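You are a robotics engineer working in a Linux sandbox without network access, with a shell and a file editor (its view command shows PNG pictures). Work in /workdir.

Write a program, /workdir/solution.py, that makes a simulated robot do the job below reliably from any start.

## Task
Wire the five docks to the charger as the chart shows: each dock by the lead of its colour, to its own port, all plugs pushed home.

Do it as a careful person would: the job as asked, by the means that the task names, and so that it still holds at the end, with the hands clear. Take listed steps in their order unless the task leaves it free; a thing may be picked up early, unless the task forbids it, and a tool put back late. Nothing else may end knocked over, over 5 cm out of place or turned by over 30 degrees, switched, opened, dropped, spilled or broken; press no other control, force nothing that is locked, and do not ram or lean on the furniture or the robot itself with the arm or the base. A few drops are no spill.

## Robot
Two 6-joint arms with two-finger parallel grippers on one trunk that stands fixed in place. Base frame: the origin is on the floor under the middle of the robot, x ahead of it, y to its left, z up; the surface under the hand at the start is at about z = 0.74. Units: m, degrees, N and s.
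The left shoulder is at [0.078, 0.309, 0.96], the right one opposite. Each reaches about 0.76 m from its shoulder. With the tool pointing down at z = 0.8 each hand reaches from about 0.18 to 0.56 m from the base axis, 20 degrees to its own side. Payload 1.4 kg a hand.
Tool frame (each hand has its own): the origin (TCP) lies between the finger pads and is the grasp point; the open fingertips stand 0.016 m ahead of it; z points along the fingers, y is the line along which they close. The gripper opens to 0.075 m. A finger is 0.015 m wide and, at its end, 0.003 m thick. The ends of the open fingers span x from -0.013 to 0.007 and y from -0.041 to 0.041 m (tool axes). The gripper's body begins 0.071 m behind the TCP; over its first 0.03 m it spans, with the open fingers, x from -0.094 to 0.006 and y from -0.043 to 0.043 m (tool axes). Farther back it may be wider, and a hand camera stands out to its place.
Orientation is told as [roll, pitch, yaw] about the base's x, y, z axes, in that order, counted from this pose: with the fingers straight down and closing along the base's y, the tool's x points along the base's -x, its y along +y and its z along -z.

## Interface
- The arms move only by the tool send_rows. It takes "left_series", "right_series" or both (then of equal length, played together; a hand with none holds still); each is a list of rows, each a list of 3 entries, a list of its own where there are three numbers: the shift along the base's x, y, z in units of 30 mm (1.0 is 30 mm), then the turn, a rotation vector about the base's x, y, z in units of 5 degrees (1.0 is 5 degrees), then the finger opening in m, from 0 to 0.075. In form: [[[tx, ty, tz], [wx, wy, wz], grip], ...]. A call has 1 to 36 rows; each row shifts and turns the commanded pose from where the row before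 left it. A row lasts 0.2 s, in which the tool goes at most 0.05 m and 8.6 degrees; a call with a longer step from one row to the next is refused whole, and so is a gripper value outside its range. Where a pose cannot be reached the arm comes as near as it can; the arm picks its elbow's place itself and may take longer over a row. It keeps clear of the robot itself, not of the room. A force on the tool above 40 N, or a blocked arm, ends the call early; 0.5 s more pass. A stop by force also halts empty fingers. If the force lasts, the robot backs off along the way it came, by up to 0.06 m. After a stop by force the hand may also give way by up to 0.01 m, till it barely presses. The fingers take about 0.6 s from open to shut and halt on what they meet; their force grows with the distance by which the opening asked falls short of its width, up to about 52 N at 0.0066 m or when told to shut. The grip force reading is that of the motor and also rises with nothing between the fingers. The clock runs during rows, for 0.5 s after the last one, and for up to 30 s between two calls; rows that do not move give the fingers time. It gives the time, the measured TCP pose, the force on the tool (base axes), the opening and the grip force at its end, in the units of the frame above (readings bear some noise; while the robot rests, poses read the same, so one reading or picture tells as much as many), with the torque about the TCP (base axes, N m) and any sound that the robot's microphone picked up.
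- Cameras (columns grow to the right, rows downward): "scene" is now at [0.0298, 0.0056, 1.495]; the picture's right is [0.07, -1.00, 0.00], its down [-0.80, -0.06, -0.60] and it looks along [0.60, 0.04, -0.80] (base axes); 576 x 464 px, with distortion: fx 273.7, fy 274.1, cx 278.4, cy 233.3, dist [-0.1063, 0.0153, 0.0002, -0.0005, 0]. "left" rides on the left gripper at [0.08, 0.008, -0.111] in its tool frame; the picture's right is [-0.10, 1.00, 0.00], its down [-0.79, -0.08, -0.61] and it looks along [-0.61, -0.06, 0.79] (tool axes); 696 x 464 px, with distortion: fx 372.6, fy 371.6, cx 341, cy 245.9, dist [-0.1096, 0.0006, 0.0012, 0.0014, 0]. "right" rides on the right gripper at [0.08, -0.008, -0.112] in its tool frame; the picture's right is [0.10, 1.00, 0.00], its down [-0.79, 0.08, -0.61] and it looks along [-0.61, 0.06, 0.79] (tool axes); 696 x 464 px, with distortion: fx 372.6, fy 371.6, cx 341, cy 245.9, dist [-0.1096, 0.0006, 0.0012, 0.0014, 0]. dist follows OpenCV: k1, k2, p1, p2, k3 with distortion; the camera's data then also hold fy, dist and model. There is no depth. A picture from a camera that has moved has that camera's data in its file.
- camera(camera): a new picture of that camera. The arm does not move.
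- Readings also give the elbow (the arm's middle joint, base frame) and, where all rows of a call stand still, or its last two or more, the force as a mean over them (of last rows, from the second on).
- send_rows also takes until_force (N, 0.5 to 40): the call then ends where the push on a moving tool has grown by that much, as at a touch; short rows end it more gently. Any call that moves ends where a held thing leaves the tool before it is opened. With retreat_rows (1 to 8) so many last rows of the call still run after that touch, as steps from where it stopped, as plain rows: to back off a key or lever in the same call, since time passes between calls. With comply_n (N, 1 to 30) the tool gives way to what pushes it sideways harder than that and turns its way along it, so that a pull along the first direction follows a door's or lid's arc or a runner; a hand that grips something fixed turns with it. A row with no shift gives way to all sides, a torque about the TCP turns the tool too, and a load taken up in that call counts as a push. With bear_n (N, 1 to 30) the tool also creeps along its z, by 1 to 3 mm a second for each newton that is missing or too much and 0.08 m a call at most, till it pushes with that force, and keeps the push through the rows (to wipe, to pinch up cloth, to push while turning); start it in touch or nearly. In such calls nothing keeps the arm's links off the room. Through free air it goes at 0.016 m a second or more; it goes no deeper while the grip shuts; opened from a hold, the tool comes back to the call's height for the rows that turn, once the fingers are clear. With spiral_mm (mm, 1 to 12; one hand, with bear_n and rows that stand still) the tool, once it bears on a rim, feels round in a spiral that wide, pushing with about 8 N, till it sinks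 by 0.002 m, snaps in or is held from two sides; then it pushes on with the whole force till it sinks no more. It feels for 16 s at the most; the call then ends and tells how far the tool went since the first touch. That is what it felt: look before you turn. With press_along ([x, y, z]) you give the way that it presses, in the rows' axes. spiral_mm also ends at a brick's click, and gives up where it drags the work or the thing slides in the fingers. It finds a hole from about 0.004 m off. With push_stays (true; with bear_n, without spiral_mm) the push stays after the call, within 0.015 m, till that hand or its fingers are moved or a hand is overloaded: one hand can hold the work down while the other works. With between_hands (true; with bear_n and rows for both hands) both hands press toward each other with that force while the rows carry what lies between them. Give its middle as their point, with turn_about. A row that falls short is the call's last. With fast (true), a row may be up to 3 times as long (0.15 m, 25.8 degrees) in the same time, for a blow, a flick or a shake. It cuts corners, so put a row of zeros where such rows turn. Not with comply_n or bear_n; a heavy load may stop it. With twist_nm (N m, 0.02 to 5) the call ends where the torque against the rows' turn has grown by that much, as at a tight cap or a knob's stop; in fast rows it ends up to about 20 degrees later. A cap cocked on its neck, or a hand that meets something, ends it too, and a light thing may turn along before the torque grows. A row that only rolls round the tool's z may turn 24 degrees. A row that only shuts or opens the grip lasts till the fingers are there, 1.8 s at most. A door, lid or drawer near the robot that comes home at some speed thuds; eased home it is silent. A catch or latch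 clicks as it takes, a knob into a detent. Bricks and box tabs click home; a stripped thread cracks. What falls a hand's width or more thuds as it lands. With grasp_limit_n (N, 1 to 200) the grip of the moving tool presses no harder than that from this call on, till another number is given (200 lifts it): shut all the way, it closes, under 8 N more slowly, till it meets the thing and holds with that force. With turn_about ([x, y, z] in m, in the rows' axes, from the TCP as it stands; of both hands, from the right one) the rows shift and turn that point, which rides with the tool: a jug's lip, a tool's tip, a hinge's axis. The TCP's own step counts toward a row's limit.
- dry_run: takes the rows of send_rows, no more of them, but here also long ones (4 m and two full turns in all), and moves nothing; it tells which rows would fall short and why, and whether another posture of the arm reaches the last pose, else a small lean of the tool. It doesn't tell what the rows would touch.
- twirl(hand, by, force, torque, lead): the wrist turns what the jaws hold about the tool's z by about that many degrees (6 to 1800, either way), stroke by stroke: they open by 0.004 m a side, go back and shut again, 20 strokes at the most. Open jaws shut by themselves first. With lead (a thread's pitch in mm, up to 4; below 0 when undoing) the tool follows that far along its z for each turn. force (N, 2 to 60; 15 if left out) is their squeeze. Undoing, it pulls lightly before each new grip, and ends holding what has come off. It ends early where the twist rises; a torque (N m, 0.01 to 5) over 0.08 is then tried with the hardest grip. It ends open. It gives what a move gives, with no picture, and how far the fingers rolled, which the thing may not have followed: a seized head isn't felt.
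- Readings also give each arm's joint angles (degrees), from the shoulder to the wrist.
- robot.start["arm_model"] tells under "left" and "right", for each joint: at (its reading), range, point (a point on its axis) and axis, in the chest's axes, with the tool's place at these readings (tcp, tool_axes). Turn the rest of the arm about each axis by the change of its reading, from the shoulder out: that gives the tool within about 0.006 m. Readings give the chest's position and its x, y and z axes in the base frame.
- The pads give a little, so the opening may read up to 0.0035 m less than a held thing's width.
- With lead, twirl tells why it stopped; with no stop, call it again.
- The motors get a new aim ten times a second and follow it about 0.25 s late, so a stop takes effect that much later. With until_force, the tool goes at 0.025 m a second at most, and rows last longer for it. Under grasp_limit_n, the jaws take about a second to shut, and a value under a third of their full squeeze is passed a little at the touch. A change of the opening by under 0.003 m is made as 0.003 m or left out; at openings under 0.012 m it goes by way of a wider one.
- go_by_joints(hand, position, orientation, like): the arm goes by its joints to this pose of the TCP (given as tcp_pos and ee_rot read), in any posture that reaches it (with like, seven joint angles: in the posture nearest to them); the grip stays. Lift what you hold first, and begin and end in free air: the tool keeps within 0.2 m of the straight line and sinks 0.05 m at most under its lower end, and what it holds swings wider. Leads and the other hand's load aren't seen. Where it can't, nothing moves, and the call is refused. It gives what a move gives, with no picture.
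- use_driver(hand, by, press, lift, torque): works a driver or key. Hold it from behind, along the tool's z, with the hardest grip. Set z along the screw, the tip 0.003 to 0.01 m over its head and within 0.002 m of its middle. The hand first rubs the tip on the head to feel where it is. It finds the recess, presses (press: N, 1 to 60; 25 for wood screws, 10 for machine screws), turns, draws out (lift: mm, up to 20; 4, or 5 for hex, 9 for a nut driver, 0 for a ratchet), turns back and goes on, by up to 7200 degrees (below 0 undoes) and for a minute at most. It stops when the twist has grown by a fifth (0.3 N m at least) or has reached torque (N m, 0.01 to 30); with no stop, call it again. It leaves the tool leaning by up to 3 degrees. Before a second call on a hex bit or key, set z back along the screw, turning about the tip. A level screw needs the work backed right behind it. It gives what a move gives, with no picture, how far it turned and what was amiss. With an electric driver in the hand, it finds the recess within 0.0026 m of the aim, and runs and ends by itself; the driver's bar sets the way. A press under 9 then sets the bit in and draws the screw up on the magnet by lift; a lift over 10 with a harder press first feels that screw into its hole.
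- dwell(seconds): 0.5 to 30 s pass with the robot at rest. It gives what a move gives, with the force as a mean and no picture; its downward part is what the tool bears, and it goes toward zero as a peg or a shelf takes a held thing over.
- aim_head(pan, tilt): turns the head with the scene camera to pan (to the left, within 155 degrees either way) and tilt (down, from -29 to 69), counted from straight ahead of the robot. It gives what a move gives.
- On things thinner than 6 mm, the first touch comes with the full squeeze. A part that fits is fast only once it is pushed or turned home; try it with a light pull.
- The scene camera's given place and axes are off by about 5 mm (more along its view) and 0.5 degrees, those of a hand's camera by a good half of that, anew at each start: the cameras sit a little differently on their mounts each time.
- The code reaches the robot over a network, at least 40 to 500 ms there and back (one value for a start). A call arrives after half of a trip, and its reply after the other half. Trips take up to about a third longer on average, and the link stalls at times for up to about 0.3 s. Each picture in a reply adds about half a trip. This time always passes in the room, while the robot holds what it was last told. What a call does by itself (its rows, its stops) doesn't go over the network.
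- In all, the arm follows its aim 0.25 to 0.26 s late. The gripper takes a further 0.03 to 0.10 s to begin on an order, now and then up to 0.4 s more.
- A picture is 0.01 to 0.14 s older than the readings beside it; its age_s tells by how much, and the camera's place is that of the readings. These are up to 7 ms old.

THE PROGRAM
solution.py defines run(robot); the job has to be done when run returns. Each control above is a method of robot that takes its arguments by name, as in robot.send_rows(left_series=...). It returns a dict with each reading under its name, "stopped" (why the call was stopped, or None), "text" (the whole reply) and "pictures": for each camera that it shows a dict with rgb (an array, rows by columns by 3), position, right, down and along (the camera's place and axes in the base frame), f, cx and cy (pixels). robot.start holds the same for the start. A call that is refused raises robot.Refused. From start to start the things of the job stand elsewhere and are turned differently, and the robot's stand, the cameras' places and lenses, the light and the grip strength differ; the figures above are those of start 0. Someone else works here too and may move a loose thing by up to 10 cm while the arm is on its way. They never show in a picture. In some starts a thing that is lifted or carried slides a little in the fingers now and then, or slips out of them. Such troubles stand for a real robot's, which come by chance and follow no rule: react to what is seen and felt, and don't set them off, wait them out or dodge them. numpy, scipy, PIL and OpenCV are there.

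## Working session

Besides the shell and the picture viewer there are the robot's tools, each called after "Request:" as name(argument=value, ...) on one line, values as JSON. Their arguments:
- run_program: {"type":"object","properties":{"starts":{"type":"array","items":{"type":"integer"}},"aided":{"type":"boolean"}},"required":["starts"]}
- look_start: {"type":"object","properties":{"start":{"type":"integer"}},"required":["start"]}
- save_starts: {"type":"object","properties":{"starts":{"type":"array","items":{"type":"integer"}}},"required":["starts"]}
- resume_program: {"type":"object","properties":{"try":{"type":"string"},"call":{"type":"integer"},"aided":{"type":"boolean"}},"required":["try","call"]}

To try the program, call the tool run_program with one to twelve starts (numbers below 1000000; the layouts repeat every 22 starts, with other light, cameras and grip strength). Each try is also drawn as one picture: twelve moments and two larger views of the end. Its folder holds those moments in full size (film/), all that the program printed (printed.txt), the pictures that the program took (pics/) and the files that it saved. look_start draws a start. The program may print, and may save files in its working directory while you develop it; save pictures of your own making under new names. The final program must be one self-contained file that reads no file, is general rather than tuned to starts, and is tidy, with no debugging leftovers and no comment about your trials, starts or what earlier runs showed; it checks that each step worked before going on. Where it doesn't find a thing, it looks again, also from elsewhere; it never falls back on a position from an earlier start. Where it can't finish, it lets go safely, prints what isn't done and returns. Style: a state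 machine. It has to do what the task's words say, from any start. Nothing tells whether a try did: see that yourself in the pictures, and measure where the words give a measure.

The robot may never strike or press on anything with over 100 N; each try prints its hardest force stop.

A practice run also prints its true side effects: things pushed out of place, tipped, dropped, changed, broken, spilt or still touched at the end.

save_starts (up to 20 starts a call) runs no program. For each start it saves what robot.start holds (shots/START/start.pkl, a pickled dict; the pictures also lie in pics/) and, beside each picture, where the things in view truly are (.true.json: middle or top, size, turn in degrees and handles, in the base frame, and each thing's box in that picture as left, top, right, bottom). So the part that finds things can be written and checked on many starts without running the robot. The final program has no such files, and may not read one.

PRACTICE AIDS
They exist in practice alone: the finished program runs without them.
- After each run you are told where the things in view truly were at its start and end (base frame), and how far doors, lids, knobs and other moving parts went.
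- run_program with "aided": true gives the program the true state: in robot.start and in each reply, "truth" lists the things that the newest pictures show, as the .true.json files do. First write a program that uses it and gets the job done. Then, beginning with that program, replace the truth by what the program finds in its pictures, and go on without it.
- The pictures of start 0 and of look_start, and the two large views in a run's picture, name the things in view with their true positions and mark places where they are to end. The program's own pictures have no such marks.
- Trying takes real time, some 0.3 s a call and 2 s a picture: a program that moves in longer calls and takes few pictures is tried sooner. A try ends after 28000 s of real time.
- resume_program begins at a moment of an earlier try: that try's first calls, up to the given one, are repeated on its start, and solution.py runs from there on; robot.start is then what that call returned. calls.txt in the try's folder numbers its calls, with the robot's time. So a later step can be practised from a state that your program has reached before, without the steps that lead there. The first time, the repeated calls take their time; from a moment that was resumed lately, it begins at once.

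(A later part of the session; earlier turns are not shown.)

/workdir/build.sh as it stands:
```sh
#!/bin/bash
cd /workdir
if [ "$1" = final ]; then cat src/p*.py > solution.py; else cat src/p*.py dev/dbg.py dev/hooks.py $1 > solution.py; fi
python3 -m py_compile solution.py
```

```bash
cd /workdir && sed -n 420,820p src/p7_job.py
```

```text
        if felt == end.other.kind == end.plug.kind and not end.other.seated:
            end.swap(plug)
            return felt
        if felt == "on its side" and not end.socket.round:
            rolls = ROLLS[off > 50 * DEG]
        elif may_be_rolled and 0.0012 < arm.width - FELT[end.kind] < 0.0045:
            felt, rolls = "on an edge", ROLLS[abs(off - 42 * DEG) < 20 * DEG]
        else:
            end.roll = 0.0 if grip.steep else end.roll
            return felt
        guess = Plug(end.plug.centre, plug.yaw, WIDTH[end.kind])
        end.roll = best_roll(view, self.eyes[arm].cover(view, end.lead), guess, rolls)
        return felt

    def take(self, grip, guess):
        end, arm = self.end, grip.arm
        self.park(but=arm)
        arm.grip = WIDTH[end.kind] + SPREAD
        if grip.roll and not grip.steep:
            guess = Plug(guess.centre, guess.yaw, WIDTH[end.kind]).rolled(grip.roll)
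            arm.grip -= SPREAD / 4
        tcp, axes = grip.pose(guess.centre, guess.yaw)
        self.go(arm, (tcp + EZ * HOVER, axes))
        arm.move((tcp + EZ * 0.025, axes), step=0.015)
        view = arm.look()
        plug = self.last_look(view, grip, guess)
        tilt = plug.tilt if grip.room(plug.centre, plug.yaw, self.fixed(), arm.grip, plug.tilt) > 0.002 else 0
        if plug.tilt < tilt - 9 * DEG:
            raise Setback(f"{end.name} lies nose down")
        tcp, axes = grip.pose(plug.centre, plug.yaw, tilt)
        if tilt:
            arm.move((tcp + EZ * 0.025, axes), step=0.015)
        if grip.steep and end.fumbles % 3 == 1:
            end.fumbles += 1                    # where a steep grip fails, only the cord can be taken
        self.descend(arm, tcp, axes)
        felt = self.feel(view, grip, plug)
        rolled, end.on_side = felt in ("on an edge", "on its side"), felt == "on its side"
        if felt != end.kind and not (end.on_side and end.socket.round) and not (rolled and self.stage):
            end.fumbles -= rolled and not (grip.roll or self.around.flanked)
            raise Setback(f"the fingers closed to {arm.width} m on {end.name}")
        end.plug, plug.width, plug.thick = plug, end.home.width, end.home.thick
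        self.grip, self.hold, self.taken, self.rounds = grip, Hold(plug, arm.pose), (arm, tcp, axes), 0

    def lift(self, height=0.04):
        """Lifts what was taken; other plugs that lay under its cord may then come free."""
        arm, _, axes = self.taken
        arm.move((arm.pose[0] + EZ * height, axes), step=0.015, free=False)
        for end in self.ends:
            end.waiting = False

    def grasp(self):
        self.take(self.grip, self.end.plug)
        self.end.snapped = False
        self.lift()
        return self.set_aside if self.stage else self.carry

    def put_down(self, arm, tcp, axes, away=EZ, low=False):
        self.go(arm, (tcp + EZ * (SKIM if low else 0.04), axes), TABLE if low else CRUISE)
        arm.move((tcp + EZ * 0.001, axes), step=0.012, free=False)
        self.taken = None
        arm.set_grip(arm.width + 0.016 * away[2])
        arm.move((tcp + away * HOVER, axes), step=0.02)

    def set_aside(self):
        """Puts the plug down at its stage; one that lay on its side is tipped over there."""
        end, arm, stage = self.end, self.grip.arm, self.stage
        way = self.grip.pose(stage.centre, stage.yaw)
        if self.tip_sense and end.needs_tipping:
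            way, end.roll, end.tips = self.grip.tipping(stage, self.tip_sense, self.fixed()), 0.0, end.tips + 1
        self.put_down(arm, *way)
        end.plug, end.fumbles = stage, 0
        end.tows += self.towing
        end.stages += [stage.centre] * (not self.towing)
        return self.choose if self.towing or end.tries >= MOST_TRIES else self.locate

    def dangles(self):
        """Whether the plug at hand hangs down past the table's edge."""
        return self.end.plug and not self.end.seen and self.table.margin(self.end.place) < BRINK

    def tug_cost(self, piece):
        """For each stage and heading, how badly it suits a piece of the cord at hand."""
        end, other, table = self.end, self.end.other, self.table
        to_plug = end.place - STAGES
        slack = max(length(piece.centre - other.place), 0.25 * end.seen) if other.seated else np.inf
        cost = (length(STAGES - piece.centre) + 3 * (0.1 - gap(STAGES[..., None, :], 0, self.fixed())).clip(0)
                + 20 * (length(STAGES - other.place) - slack).clip(0))[..., None]
        cost = cost + table.hazard(STAGES, HEADINGS, end.lead) / 2
        if self.dangles():
            plugs = STAGES[..., None, :] + 0.22 * turn(2, HEADINGS)[..., 0]
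            return cost + 10 * ((0.13 - table.margin(STAGES)[..., None]).clip(0) + (0.1 - table.margin(plugs)).clip(0)
                                + (0.04 - gap(plugs[..., None, :], 0, self.fixed())).clip(0))
        too_short = (length(end.place - piece.centre) + 0.08 - length(to_plug)).clip(0)
        overshoot = (0.04 - table.margin(2 * STAGES - piece.centre)).clip(0)
        return (cost + (5 * too_short + 10 * overshoot)[..., None]
                + 0.1 * abs(wrap(HEADINGS - bearing(to_plug)[..., None])))

    def plan_tug(self, view):
        """The piece of cord to pinch, the grip for it and where to draw it."""
        end = self.end

        def badness(found):
            point, free = found[0].centre, found[1]
            return (abs(length(point - end.place) - (0.02 if self.dangles() else 0.07)) + 15 * max(0.018 - free, 0)
                    + 10 * max(0.12 - length(point - end.other.place), 0)
                    + sum(0.2 * (length(point - tried) < 0.02) for tried in end.tugs))

        for piece, _ in sorted(cord_pieces(view, self.eyes[view.arm].masks(view), end.lead, end.place), key=badness):
            if self.table.margin(piece.centre) < 0.015:
                continue
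            if piece.axes[:, 0] @ (end.place - piece.centre) < 0:
                piece.yaw = wrap(piece.yaw + np.pi)
            grips = [grip for grip in self.planner.open_grips(piece, self.fixed()) if grip.steep]
            choice = self.planner.cheapest(grips, piece, end.other.place, self.tug_cost(piece), self.fixed())
            if choice:
                return piece, *choice
        return None

    def haul(self, arm, tcp, axes):
        """Lifts a dangling cord above a pose, as high as its other end allows, to bring its plug in."""
        other = self.end.other
        slack = length(arm.pose[0] - other.place) if other.seated else np.inf
        for high in tcp + np.outer(np.arange(0.26, 0.05, -0.02), EZ):
            if length(high - other.place) < slack and self.go(arm, (high, axes), TABLE, needed=False):
                break

    def tug(self):
        """Draws a plug that cannot be seen or taken into the open, by its cord."""
        end = self.end
        end.tug_failed = True
        if end.plug is None:
            raise Setback(f"neither {end.name} nor its cord shows")
        near = end.place - end.plug.axes[:, 0] * 0.04
        views = self.views_of(near, self.nearest_first(near), LOOK_POSES[6:] + LOOK_POSES[:6], 2)
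        piece, grip, stage = next(filter(None, map(self.plan_tug, views)), [None] * 3)
        if piece is None:
            raise Setback(f"no piece of the cord of {end.name} can be taken")
        end.tugs.append(piece.centre)
        arm = grip.arm
        self.park(but=arm)
        arm.grip = piece.width + SPREAD
        tcp, axes = grip.pose(piece.centre, piece.yaw)
        self.go(arm, (tcp + EZ * HOVER, axes))
        self.descend(arm, tcp, axes)
        if not 0.001 < arm.width < 0.006:
            raise Setback(f"the fingers closed to {arm.width} m on the cord of {end.name}")
        self.hold, self.taken = None, (arm, tcp, axes)
        self.lift(SKIM)
        tcp, axes = grip.pose(stage.centre, stage.yaw)
        if self.dangles():
            self.haul(arm, tcp, axes)
        self.put_down(arm, tcp, axes, low=True)
        end.fumbles, end.tug_failed = 0, False
        return self.choose

    # -- states: plugging in

    def see_hold(self):
        """Looks how the plug sits in the hand; gives the view."""
        arm = self.grip.arm
        view = arm.look()
        if arm.width < 0.008 or self.hold.refit(view, self.eyes[arm], self.end.lead) > 0.35:
            raise Setback(f"{self.end.name} is not in the hand as it should be")
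        return view

    def facing(self, tip):
        """The tool's pose that holds the plug straight with its tip at a point."""
        axes = tool_axes(0, np.clip(self.hold.pitch + NOSE_UP[self.end.kind], *PITCH_RANGE))
        return tip - self.hold.plug((np.zeros(3), axes)).tip, axes

    def back_off(self, arm, tcp, axes, most):
        """How far, up to some most, the hand has room to draw back from a pose."""
        backs = np.arange(most, 0.005, -0.003)
        clear = room(arm, tcp - np.outer(backs[:-1] + 0.005, EX), axes, 0.02, self.fixtures) > 0
        return backs[np.argmax(np.r_[clear, True])]

    def carry(self):
        end, arm = self.end, self.grip.arm
        tcp, axes = self.facing(end.socket.point)
        back = self.back_off(arm, tcp, axes, 0.043)
        goal = tcp - EX * 0.7 * back + EZ * 0.008
        if end.crossed and end.other.seated:
            high = (goal + end.other.place) / 2 * [1, 1, 0] - EX * 0.11 + EZ * (TABLE + 0.22)
            if room(arm, high, axes, 0.02, self.obstacles(arm)) > 0.02:
                self.go(arm, (high, axes), needed=False)
        if back < 0.035 and self.go(arm, (goal + EZ * 0.07, axes), needed=False):
            arm.move((goal, axes), step=0.012)  # a narrow gap between the socket and the robot's own base
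        else:
            self.go(arm, (goal, axes))
        if length(arm.pose[0] - goal) > 0.025:
            raise Setback(f"{end.name} is held back by its cord")
        self.see_hold()
        return self.align

    def miss(self):
        """How far the plug's tip is from the socket across its face, as the hand's camera sees it."""
        socket, view = self.end.socket, self.see_hold()
        tip = view.on_plane(view.project(self.hold.plug(view.tool).tip), 0, socket.point[0])
        return tip - socket.point - self.socket_shift(view, socket) - EZ * AIM_HEIGHTS[self.rounds]

    def align(self):
        """Taps the socket's face with the plug's tip till it lands in the socket's mouth."""
        arm, point = self.grip.arm, self.end.socket.point
        if not self.rounds:
            self.aim = self.facing(point)
        (tcp, axes), before = self.aim, 0
        back = self.back_off(arm, tcp, axes, 0.02)
        # Straight ahead of the shoulder the base joint hardly turns on the way in, and would
        # stick anywhere within its friction: a swerve brings it there always from one side.
        base = arm.joints_for(tcp, axes)[0][0]
        swerve = EY * 0.011 * np.sign(base) * (abs(base) < 20 * DEG)
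        for tap in range(14):
            arm.move((tcp - EX * back, axes), (tcp - EX * back + swerve, axes), (tcp - EX * back, axes),
                     step=0.007 if swerve.any() else 0.012, free=False)
            arm.travel(np.linspace(tcp - EX * back * 0.8, tcp + EX * 0.002, 6), np.array([axes] * 6),
                       force=(np.outer([0, 0, 0, 0, 1, 2.5], EX), point), hold=3)
            miss = self.miss()
            if abs(self.hold.pitch - np.clip(self.hold.pitch, *PITCH_RANGE)) > 3 * DEG and tap:
                raise Setback(f"{self.end.name} sits askew in the hand")
            askew = length(spin_between(self.facing(point)[1], axes))
            if abs(miss).max() < 0.001 + 0.00005 * tap and askew < (2 + 0.2 * tap) * DEG:
                self.aim = tcp, axes
                return self.push
            if not tap and not self.rounds:
                short = np.clip(arm.pose[0][0] - tcp[0], -0.005, 0.005)
                miss -= short * (EX + EZ * 0.7 * (short > 0))
            tcp = tcp - miss * np.where(miss * before < 0, 0.6, 1 if abs(miss).max() > 0.003 else 0.7)
            before = miss
            if askew > 1.5 * DEG:
                tcp, axes = self.facing(self.hold.plug((tcp, axes)).tip)
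            if length(tcp - self.facing(point)[0]) > 0.025:
                break
        raise Setback(f"{self.end.name} does not come to its socket")

    def stroke(self, force, rocking=0):
        """Pushes the plug along its socket once; tells if it snapped."""
        arm, point, heard = self.grip.arm, self.end.socket.point, len(self.grip.arm.heard)
        tcp, axes = self.aim
        held = 6 if rocking else 4
        pushes = np.r_[np.linspace(0.25, 1, 8), np.ones(held), 0.7, 0.4, 0.1, 0] * force
        rocks = turn(1, np.r_[np.zeros(7), np.sin(np.arange(1, held + 1) * np.pi / 3), np.zeros(5)] * rocking * DEG)
        arm.follow(point + rocks @ (tcp - point) + EX * 0.006, rocks @ axes, (np.outer(pushes, EX), point), hold=0)
        return any("snap" in sound for sound in arm.heard[heard:])

    def straighten(self):
        """Swings the aim about the socket's mouth, so that the plug in it comes level."""
        (tcp, axes), point = self.aim, self.end.socket.point
        tilt = self.hold.plug(self.see_hold().tool).tilt
        droop = NOSE_UP[self.end.kind] - tilt
        swing = turn(1, -np.clip(droop, -1.5 * DEG, 2.5 * DEG))
        if abs(droop) < 9 * DEG and PITCH_RANGE[0] < np.arccos(-(swing @ axes)[2, 2]) < PITCH_RANGE[1]:
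            self.aim = point + swing @ (tcp - point), swing @ axes

    def push(self):
        """Pushes in strokes of growing force till the plug snaps, then once more to its stop.

        Once its tip is in, the socket bears the plug: it is then never pulled out again.
        """
        arm = self.grip.arm
        mouth = arm.pose[0][0]
        for force, rocking in STROKES:
            if self.stroke(force, rocking):
                self.end.snapped = True
                self.stroke(22)
                return self.release
            if not self.taken or arm.pose[0][0] > mouth + 0.0023:
                self.taken = None
                self.straighten()
            elif abs(self.miss()).max() > 0.002:
                break
        if not self.taken:
            self.end.doubted = True
            return self.release
        self.rounds += 1
        if self.rounds < len(AIM_HEIGHTS):
            return self.align
        raise Setback(f"{self.end.name} does not go into its socket")

    def release(self):
        arm = self.grip.arm
        tcp, axes = arm.pose
        arm.follow(tcp[None], axes[None], hold=2, free=False)
        self.taken, self.end.seated, self.end.plug = None, True, None
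        arm.set_grip(arm.width + 0.012)
        arm.move((tcp + [-0.01, 0, 0.045], axes), step=0.02, free=False)
        arm.settle()
        print(f"{self.end.name} is " + ("in, to be looked at" if self.end.doubted else "home"))
        return self.choose

    # -- states: checks, trouble and the end

    def standing_out(self, view, end):
        """How far a plug stands out from its place in its socket; without end if it is not there."""
        guess = end.home
        try:
            guess.centre += self.socket_shift(view, end.socket)
        except Setback:
            return np.inf
        plug, error = fit_plug(view, self.eyes[view.arm].cover(view, end.lead), guess,
                               [0.003, 0.001, 0, 3 * DEG, 0.0005, 5 * DEG])
        return guess.centre[0] - plug.centre[0] if error < 0.35 else np.inf

    def inspect(self):
        """Looks at each plug that may or may not be home."""
        for end in sorted(self.ends, key=lambda end: end.socket.point[1]):
            if not end.doubted:
                continue
            outs = []
            for view in self.views_of(end.home.centre, self.nearest_first(end.home.centre), LOOK_POSES[5:], 2):
                outs.append(self.standing_out(view, end))
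                for near in self.ends:
                    if near is not end and near.doubted and near.seated and length(near.place - end.place) < 0.1:
                        near.doubted = self.standing_out(view, near) > PROUD / 2
                if outs[0] < PROUD / 2 or len(outs) == 2:
                    break
            out = np.mean([out for out in outs if np.isfinite(out)] or np.inf)
            allowed = 2 * PROUD if end.snapped and end.reseats else PROUD
            end.doubted, end.seated = False, end.seated and out < allowed
            if not end.seated:
                print(f"{end.name} is not home")
                if out < 0.012 and end.reseats < MOST_RESEATS:
                    self.end, end.plug = end, end.home
                    end.plug.centre[0] -= out
                    return self.reseat
        return self.choose

    def reseat(self):
        """Takes a plug that hangs in its socket, sets it straight and pushes it home, to be looked at again.

        One that stays stuck is drawn out and put in afresh.
        """
        end, point = self.end, self.end.socket.point
        end.reseats += 1
        self.stage, self.inspected, end.doubted = None, False, True
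        self.take(Grip(self.planner.pushers(end.home)[0], PUSH_PITCH), end.plug)
        (arm, tcp, axes), self.taken = self.taken, None
        swing = turn(2, -end.plug.yaw)
        tcp, axes = point + swing @ (tcp - point), swing @ axes
        arm.move((tcp, axes), twist=2 * DEG, free=False)
        if end.reseats % 2 or end.snapped:
            self.aim = tcp + EX * (point[0] - end.plug.tip[0]), axes
            return self.push
        arm.move((tcp - EX * self.back_off(arm, tcp, axes, 0.03), axes), step=0.005, free=False)
        self.taken = arm, *self.grip.pose((end.home.centre - EX * 0.05) * [1, 1, 0] + EZ * LYING, 0)
        self.see_hold()
        return self.align

    def resting_pose(self):
        """Where to set down what a hand holds: a plug nearby, since a cord that is pushed back shoves others."""
        end, (arm, tcp, axes) = self.end, self.taken
        if self.hold:
            centre, across = arm.pose[0] * [1, 1, 0] + EZ * LYING, arm.pose[1][:, 1] * (-1) ** self.grip.flipped
            end.plug = Plug(centre, bearing(across) - np.pi / 2, end.plug.width)
            choice = self.planner.cheapest([self.grip], end.plug, end.other.place, self.stage_cost(), self.fixed())
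            if choice:
                end.plug = choice[1]
                return self.grip.pose(end.plug.centre, end.plug.yaw)
        return tcp, axes

    def let_go(self):
        """Sets down what a hand holds, opens the fingers and lifts the hands off the table."""
        if self.taken and self.taken[0].width > 0.001:
            arm = self.taken[0]
            try:
                tcp, axes = arm.pose
                if length(tcp - self.end.home.centre) < 0.03:
                    arm.move((tcp - EX * self.back_off(arm, tcp, axes, 0.03), axes), step=0.012, free=False)
                if tcp[2] > TABLE + 0.022:
                    arm.settle()
                    self.put_down(arm, *self.resting_pose())
            except self.troubles as trouble:
                print(f"setting down: {trouble}")
        self.taken = None
        for arm in self.arms:
            if arm.grip < 0.005:
                arm.set_grip(arm.width + 0.014)
            if arm.pose[0][2] < TABLE + HOVER:
                arm.rise(0.045)
            arm.settle()

    def recover(self):
        if self.end and any(length(arm.pose[0] - self.end.home.centre) < 0.03 for arm in self.arms):
            self.end.doubted = True
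        self.let_go()
        if self.ends:
            return self.choose
        return self.find_layout if self.looks < 2 * len(HEAD_POSES) else self.finish

    def finish(self):
        try:
            self.let_go()
            self.park()
        except self.troubles as trouble:
            print(f"finish: {trouble}")
        left = [end.name for end in self.ends if not end.seated] if self.ends else ["all the wiring"]
        print("not done: " + ", ".join(left) if left else "all five docks are wired")


def run(robot):
    Wiring(robot).run()
```

```bash
cd /workdir && ./build.sh && awk 'length>120' src/*.py; cp -r src tmp/src_073; cat dev/hooks.py | head -120
```

```text
import time, traceback
LOG=[]
S0=np.c_[np.array([[.485,.38],[.485,.29],[.565,-.25],[.485,-.39],[.485,-.48]]+[[.565,.067-.036*k] for k in range(5)]),[.774]*10]
def nm(end): return end.name.split()[1][0].upper()+end.kind[0]
def TR(w,end):
    return w.robot.truth.get(f"{end.name.split()[1]} {end.kind} plug")
def cmp(w,end,p):
    t=TR(w,end); s='at %s yaw %.0f w %.1f'%(p.centre.round(3)[:2],p.yaw/DEG,p.width*1e3)
    if not t: return s
    d=(p.centre-np.array(t['centre']))@turn(2,p.yaw)*1e3
    return s+' |err %s yaw %.0f ttilt %d'%(d.round(0),wrap(p.yaw-(t['yaw']+90)*DEG)/DEG,t['tilt']-90)+(' h%.0f'%(np.ptp(t['foot_top_z'])*1e3) if np.ptp(t['foot_top_z'])>0.0125 else '')
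def slim(v):
    u=copy.copy(v); u.arm=getattr(getattr(v,'arm',None),'side','head'); u.rgb=cv2.imencode('.png',v.rgb)[1]; return u.__dict__
_fit=fit_plug
def fit_plug(*a,**k):
    p,e=_fit(*a,**k); fit_plug.err=e; fit_plug.plug=p; fit_plug.guess=a[2]; fit_plug.view=a[0]; return p,e
_fs=face_shift
def face_shift(*a):
    r=_fs(*a); face_shift.r=r; return r
_cs=chart_scores
def chart_scores(*a):
    r=_cs(*a)
    m,g=zip(*map(best_match,r)); say('    chart',''.join(str(k) for x in m for k in x)=='012430123410324',np.round(g,2))
    return r
class Dev(Wiring):
    def run(self):
        self.t0=time.time()
        for name in 'find_layout measure_sockets read_chart choose locate tell_apart search plan grasp set_aside tug carry align push release recover finish inspect reseat'.split():
            setattr(self,name,self.logged(name,getattr(self,name)))
        try: Wiring.run(self)
        except Exception: say(traceback.format_exc()); raise
        finally:
            keep=dict(log=LOG,friction={a.side:a.friction.__dict__ for a in self.arms},models={a.side:a.model for a in self.arms},start={k:v for k,v in self.robot.start.items()})
            if self.ends:
                keep['eyes']={getattr(k,'side',k):e.__dict__ for k,e in self.eyes.items()}
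                keep['sockets']=[dict(point=s.point,face=s.face,in_dock=s.in_dock) for s in self.survey.sockets]
            pickle.dump(keep,open('log.pkl','wb'))
            say('END calls',self.robot.n,'sim %.0f'%self.robot.clock,'real %.0f'%(time.time()-self.t0),'cpu %.0f'%time.process_time(),'setbacks',self.setbacks,'seated',sum(e.seated for e in self.ends))
    def rec(self,what,view,end=None,**k):
        e=end or self.end
        LOG.append(dict(what=what,view=slim(view),n=self.robot.n,**(dict(lead=e.lead,kind=e.kind,truth=TR(self,e),socket=e.socket.point) if e else {}),
                        **{a:(b.__dict__.copy() if isinstance(b,Plug) else b) for a,b in k.items()}))
    def head_view(self,n):
        v=Wiring.head_view(self,n)
        if self.ends: self.rec('head',self.survey.place_head(v),boxes=self.fixed(),all=dict(self.robot.truth))
        return v
    def logged(self,name,f):
        def g():
            say('--',name,'#%d'%self.robot.n,'t=%.0f'%self.robot.clock,nm(self.end) if self.end else '')
            if self.robot.clock>getattr(self,'LIMIT',3000) and name=='choose': say('TIME LIMIT'); return None
            fit_plug.view=None
            try: r=f()
            except (Setback,self.robot.Refused) as t:
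                say('!! SETBACK',t); raise
            except Exception:
                say('!! ERROR',traceback.format_exc()); raise
            finally:
                if name in('grasp','reseat') and fit_plug.view:
                    say('    low %.2f'%fit_plug.err,cmp(self,self.end,fit_plug.plug),'width',self.grip.arm.width)
                    self.rec('low',fit_plug.view,guess=fit_plug.guess,plug=fit_plug.plug)
            e=self.end
            if name=='measure_sockets':
                P=np.array([s.point for s in self.survey.sockets]); c=P[7]-S0[7]; self.S=S0+np.r_[np.round(c[:2]/.05)*.05,0]
                say('socket err %.1f'%(abs(P-self.S).max()*1e3),[len(s.sightings) for s in self.survey.sockets])
            if name=='locate' and r.__name__=='plan': say('   ',cmp(self,e,e.plug),*[k.upper() for k,v in self.around.__dict__.items() if v])
            if name=='plan' and r.__name__=='grasp':
                g=self.grip; say('    grip',g.arm.side,round(g.pitch/DEG),'flip'*g.flipped,'roll%d'%(g.roll/DEG) if g.roll else '',*(['stage',self.stage.centre[:2],round(self.stage.yaw/DEG)] if self.stage else []),'tow'*int(self.towing),'tip%d'%self.tip_sense if self.stage and self.tip_sense else '')
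            return r
        g.__name__=name
        return g
    def spot(self,view,near,reach):
        r=Wiring.spot(self,view,near,reach); self.rec('top',view,near=near,reach=reach,**(dict(plug=self.end.plug) if r else {}))
        if not r: say('    notseen near',near[:2].round(2),'true',(TR(self,self.end) or {}).get('centre'))
        return r
    def see_hold(self):
        g=self.hold.plug(self.grip.arm.pose); fit_plug.view=None
        try: return Wiring.see_hold(self)
        finally:
            if fit_plug.view:
                p=self.hold.plug(fit_plug.view.tool); t=TR(self,self.end)
                self.rec('hold',fit_plug.view,guess=g,plug=p)
                say('    hold #%d %.2f'%(self.robot.n,fit_plug.err),(self.hold.rear*1e3).round(1),'lp %.0f'%(self.hold.pitch/DEG),'tilt %.0f'%(p.tilt/DEG),'true',t and t['tilt']-90)
    def descend(self,arm,tcp,axes):
        n=self.robot.n
        try: return Wiring.descend(self,arm,tcp,axes)
        finally: say('    land',((arm.pose[0]-tcp)*1e3).round(1),'fixed'*(self.robot.n-n>2))
    def feel(self,*a):
        v,g,p,er=fit_plug.view,fit_plug.guess,fit_plug.plug,fit_plug.err
        r=Wiring.feel(self,*a); fit_plug.view,fit_plug.guess,fit_plug.plug,fit_plug.err=v,g,p,er
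        if r and r.startswith('on'): say('    ROLL',r,round(self.end.roll/DEG))
        return r
    def last_look(self,view,grip,guess):
        p=None
        try:
            p=Wiring.last_look(self,view,grip,guess); return p
        finally:
            if p: fit_plug.plug=p
            if p and p.tilt: say('    NOSEDOWN %.0f'%(p.tilt/DEG))
    def plan_tug(self,view):
        r=Wiring.plan_tug(self,view); self.rec('top',view,near=self.end.place,reach=0.16)
        if r: say('    piece',r[0].centre[:2].round(3),r[1].arm.side,round(r[1].pitch/DEG),'to',r[2].centre[:2])
        return r
    def standing_out(self,view,end):
        r=Wiring.standing_out(self,view,end); self.rec('home',view,end,guess=fit_plug.guess,plug=fit_plug.plug)
        say('   ',nm(end),'%.2f %.1f'%(fit_plug.err,r*1e3),'' if r<PROUD else 'OUT'); return r
    def miss(self):
        m=Wiring.miss(self); t=TR(self,self.end); true=None
        if t:
            tip=np.array(t['centre'])+0.023*np.array([1,np.sin((t['yaw']+90)*DEG),np.sin((t['tilt']-90)*DEG)])
            true=((tip-self.S[length(self.S-self.end.socket.point).argmin()])*1e3).round(1)
        say('      miss',(m[1:]*1e3).round(1),'true',true,'shift',(face_shift.r[0][1:]*1e3).round(1),'score %.2f'%face_shift.r[1]); return m
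def run(robot):
    Dev(Rec(robot)).run()
```

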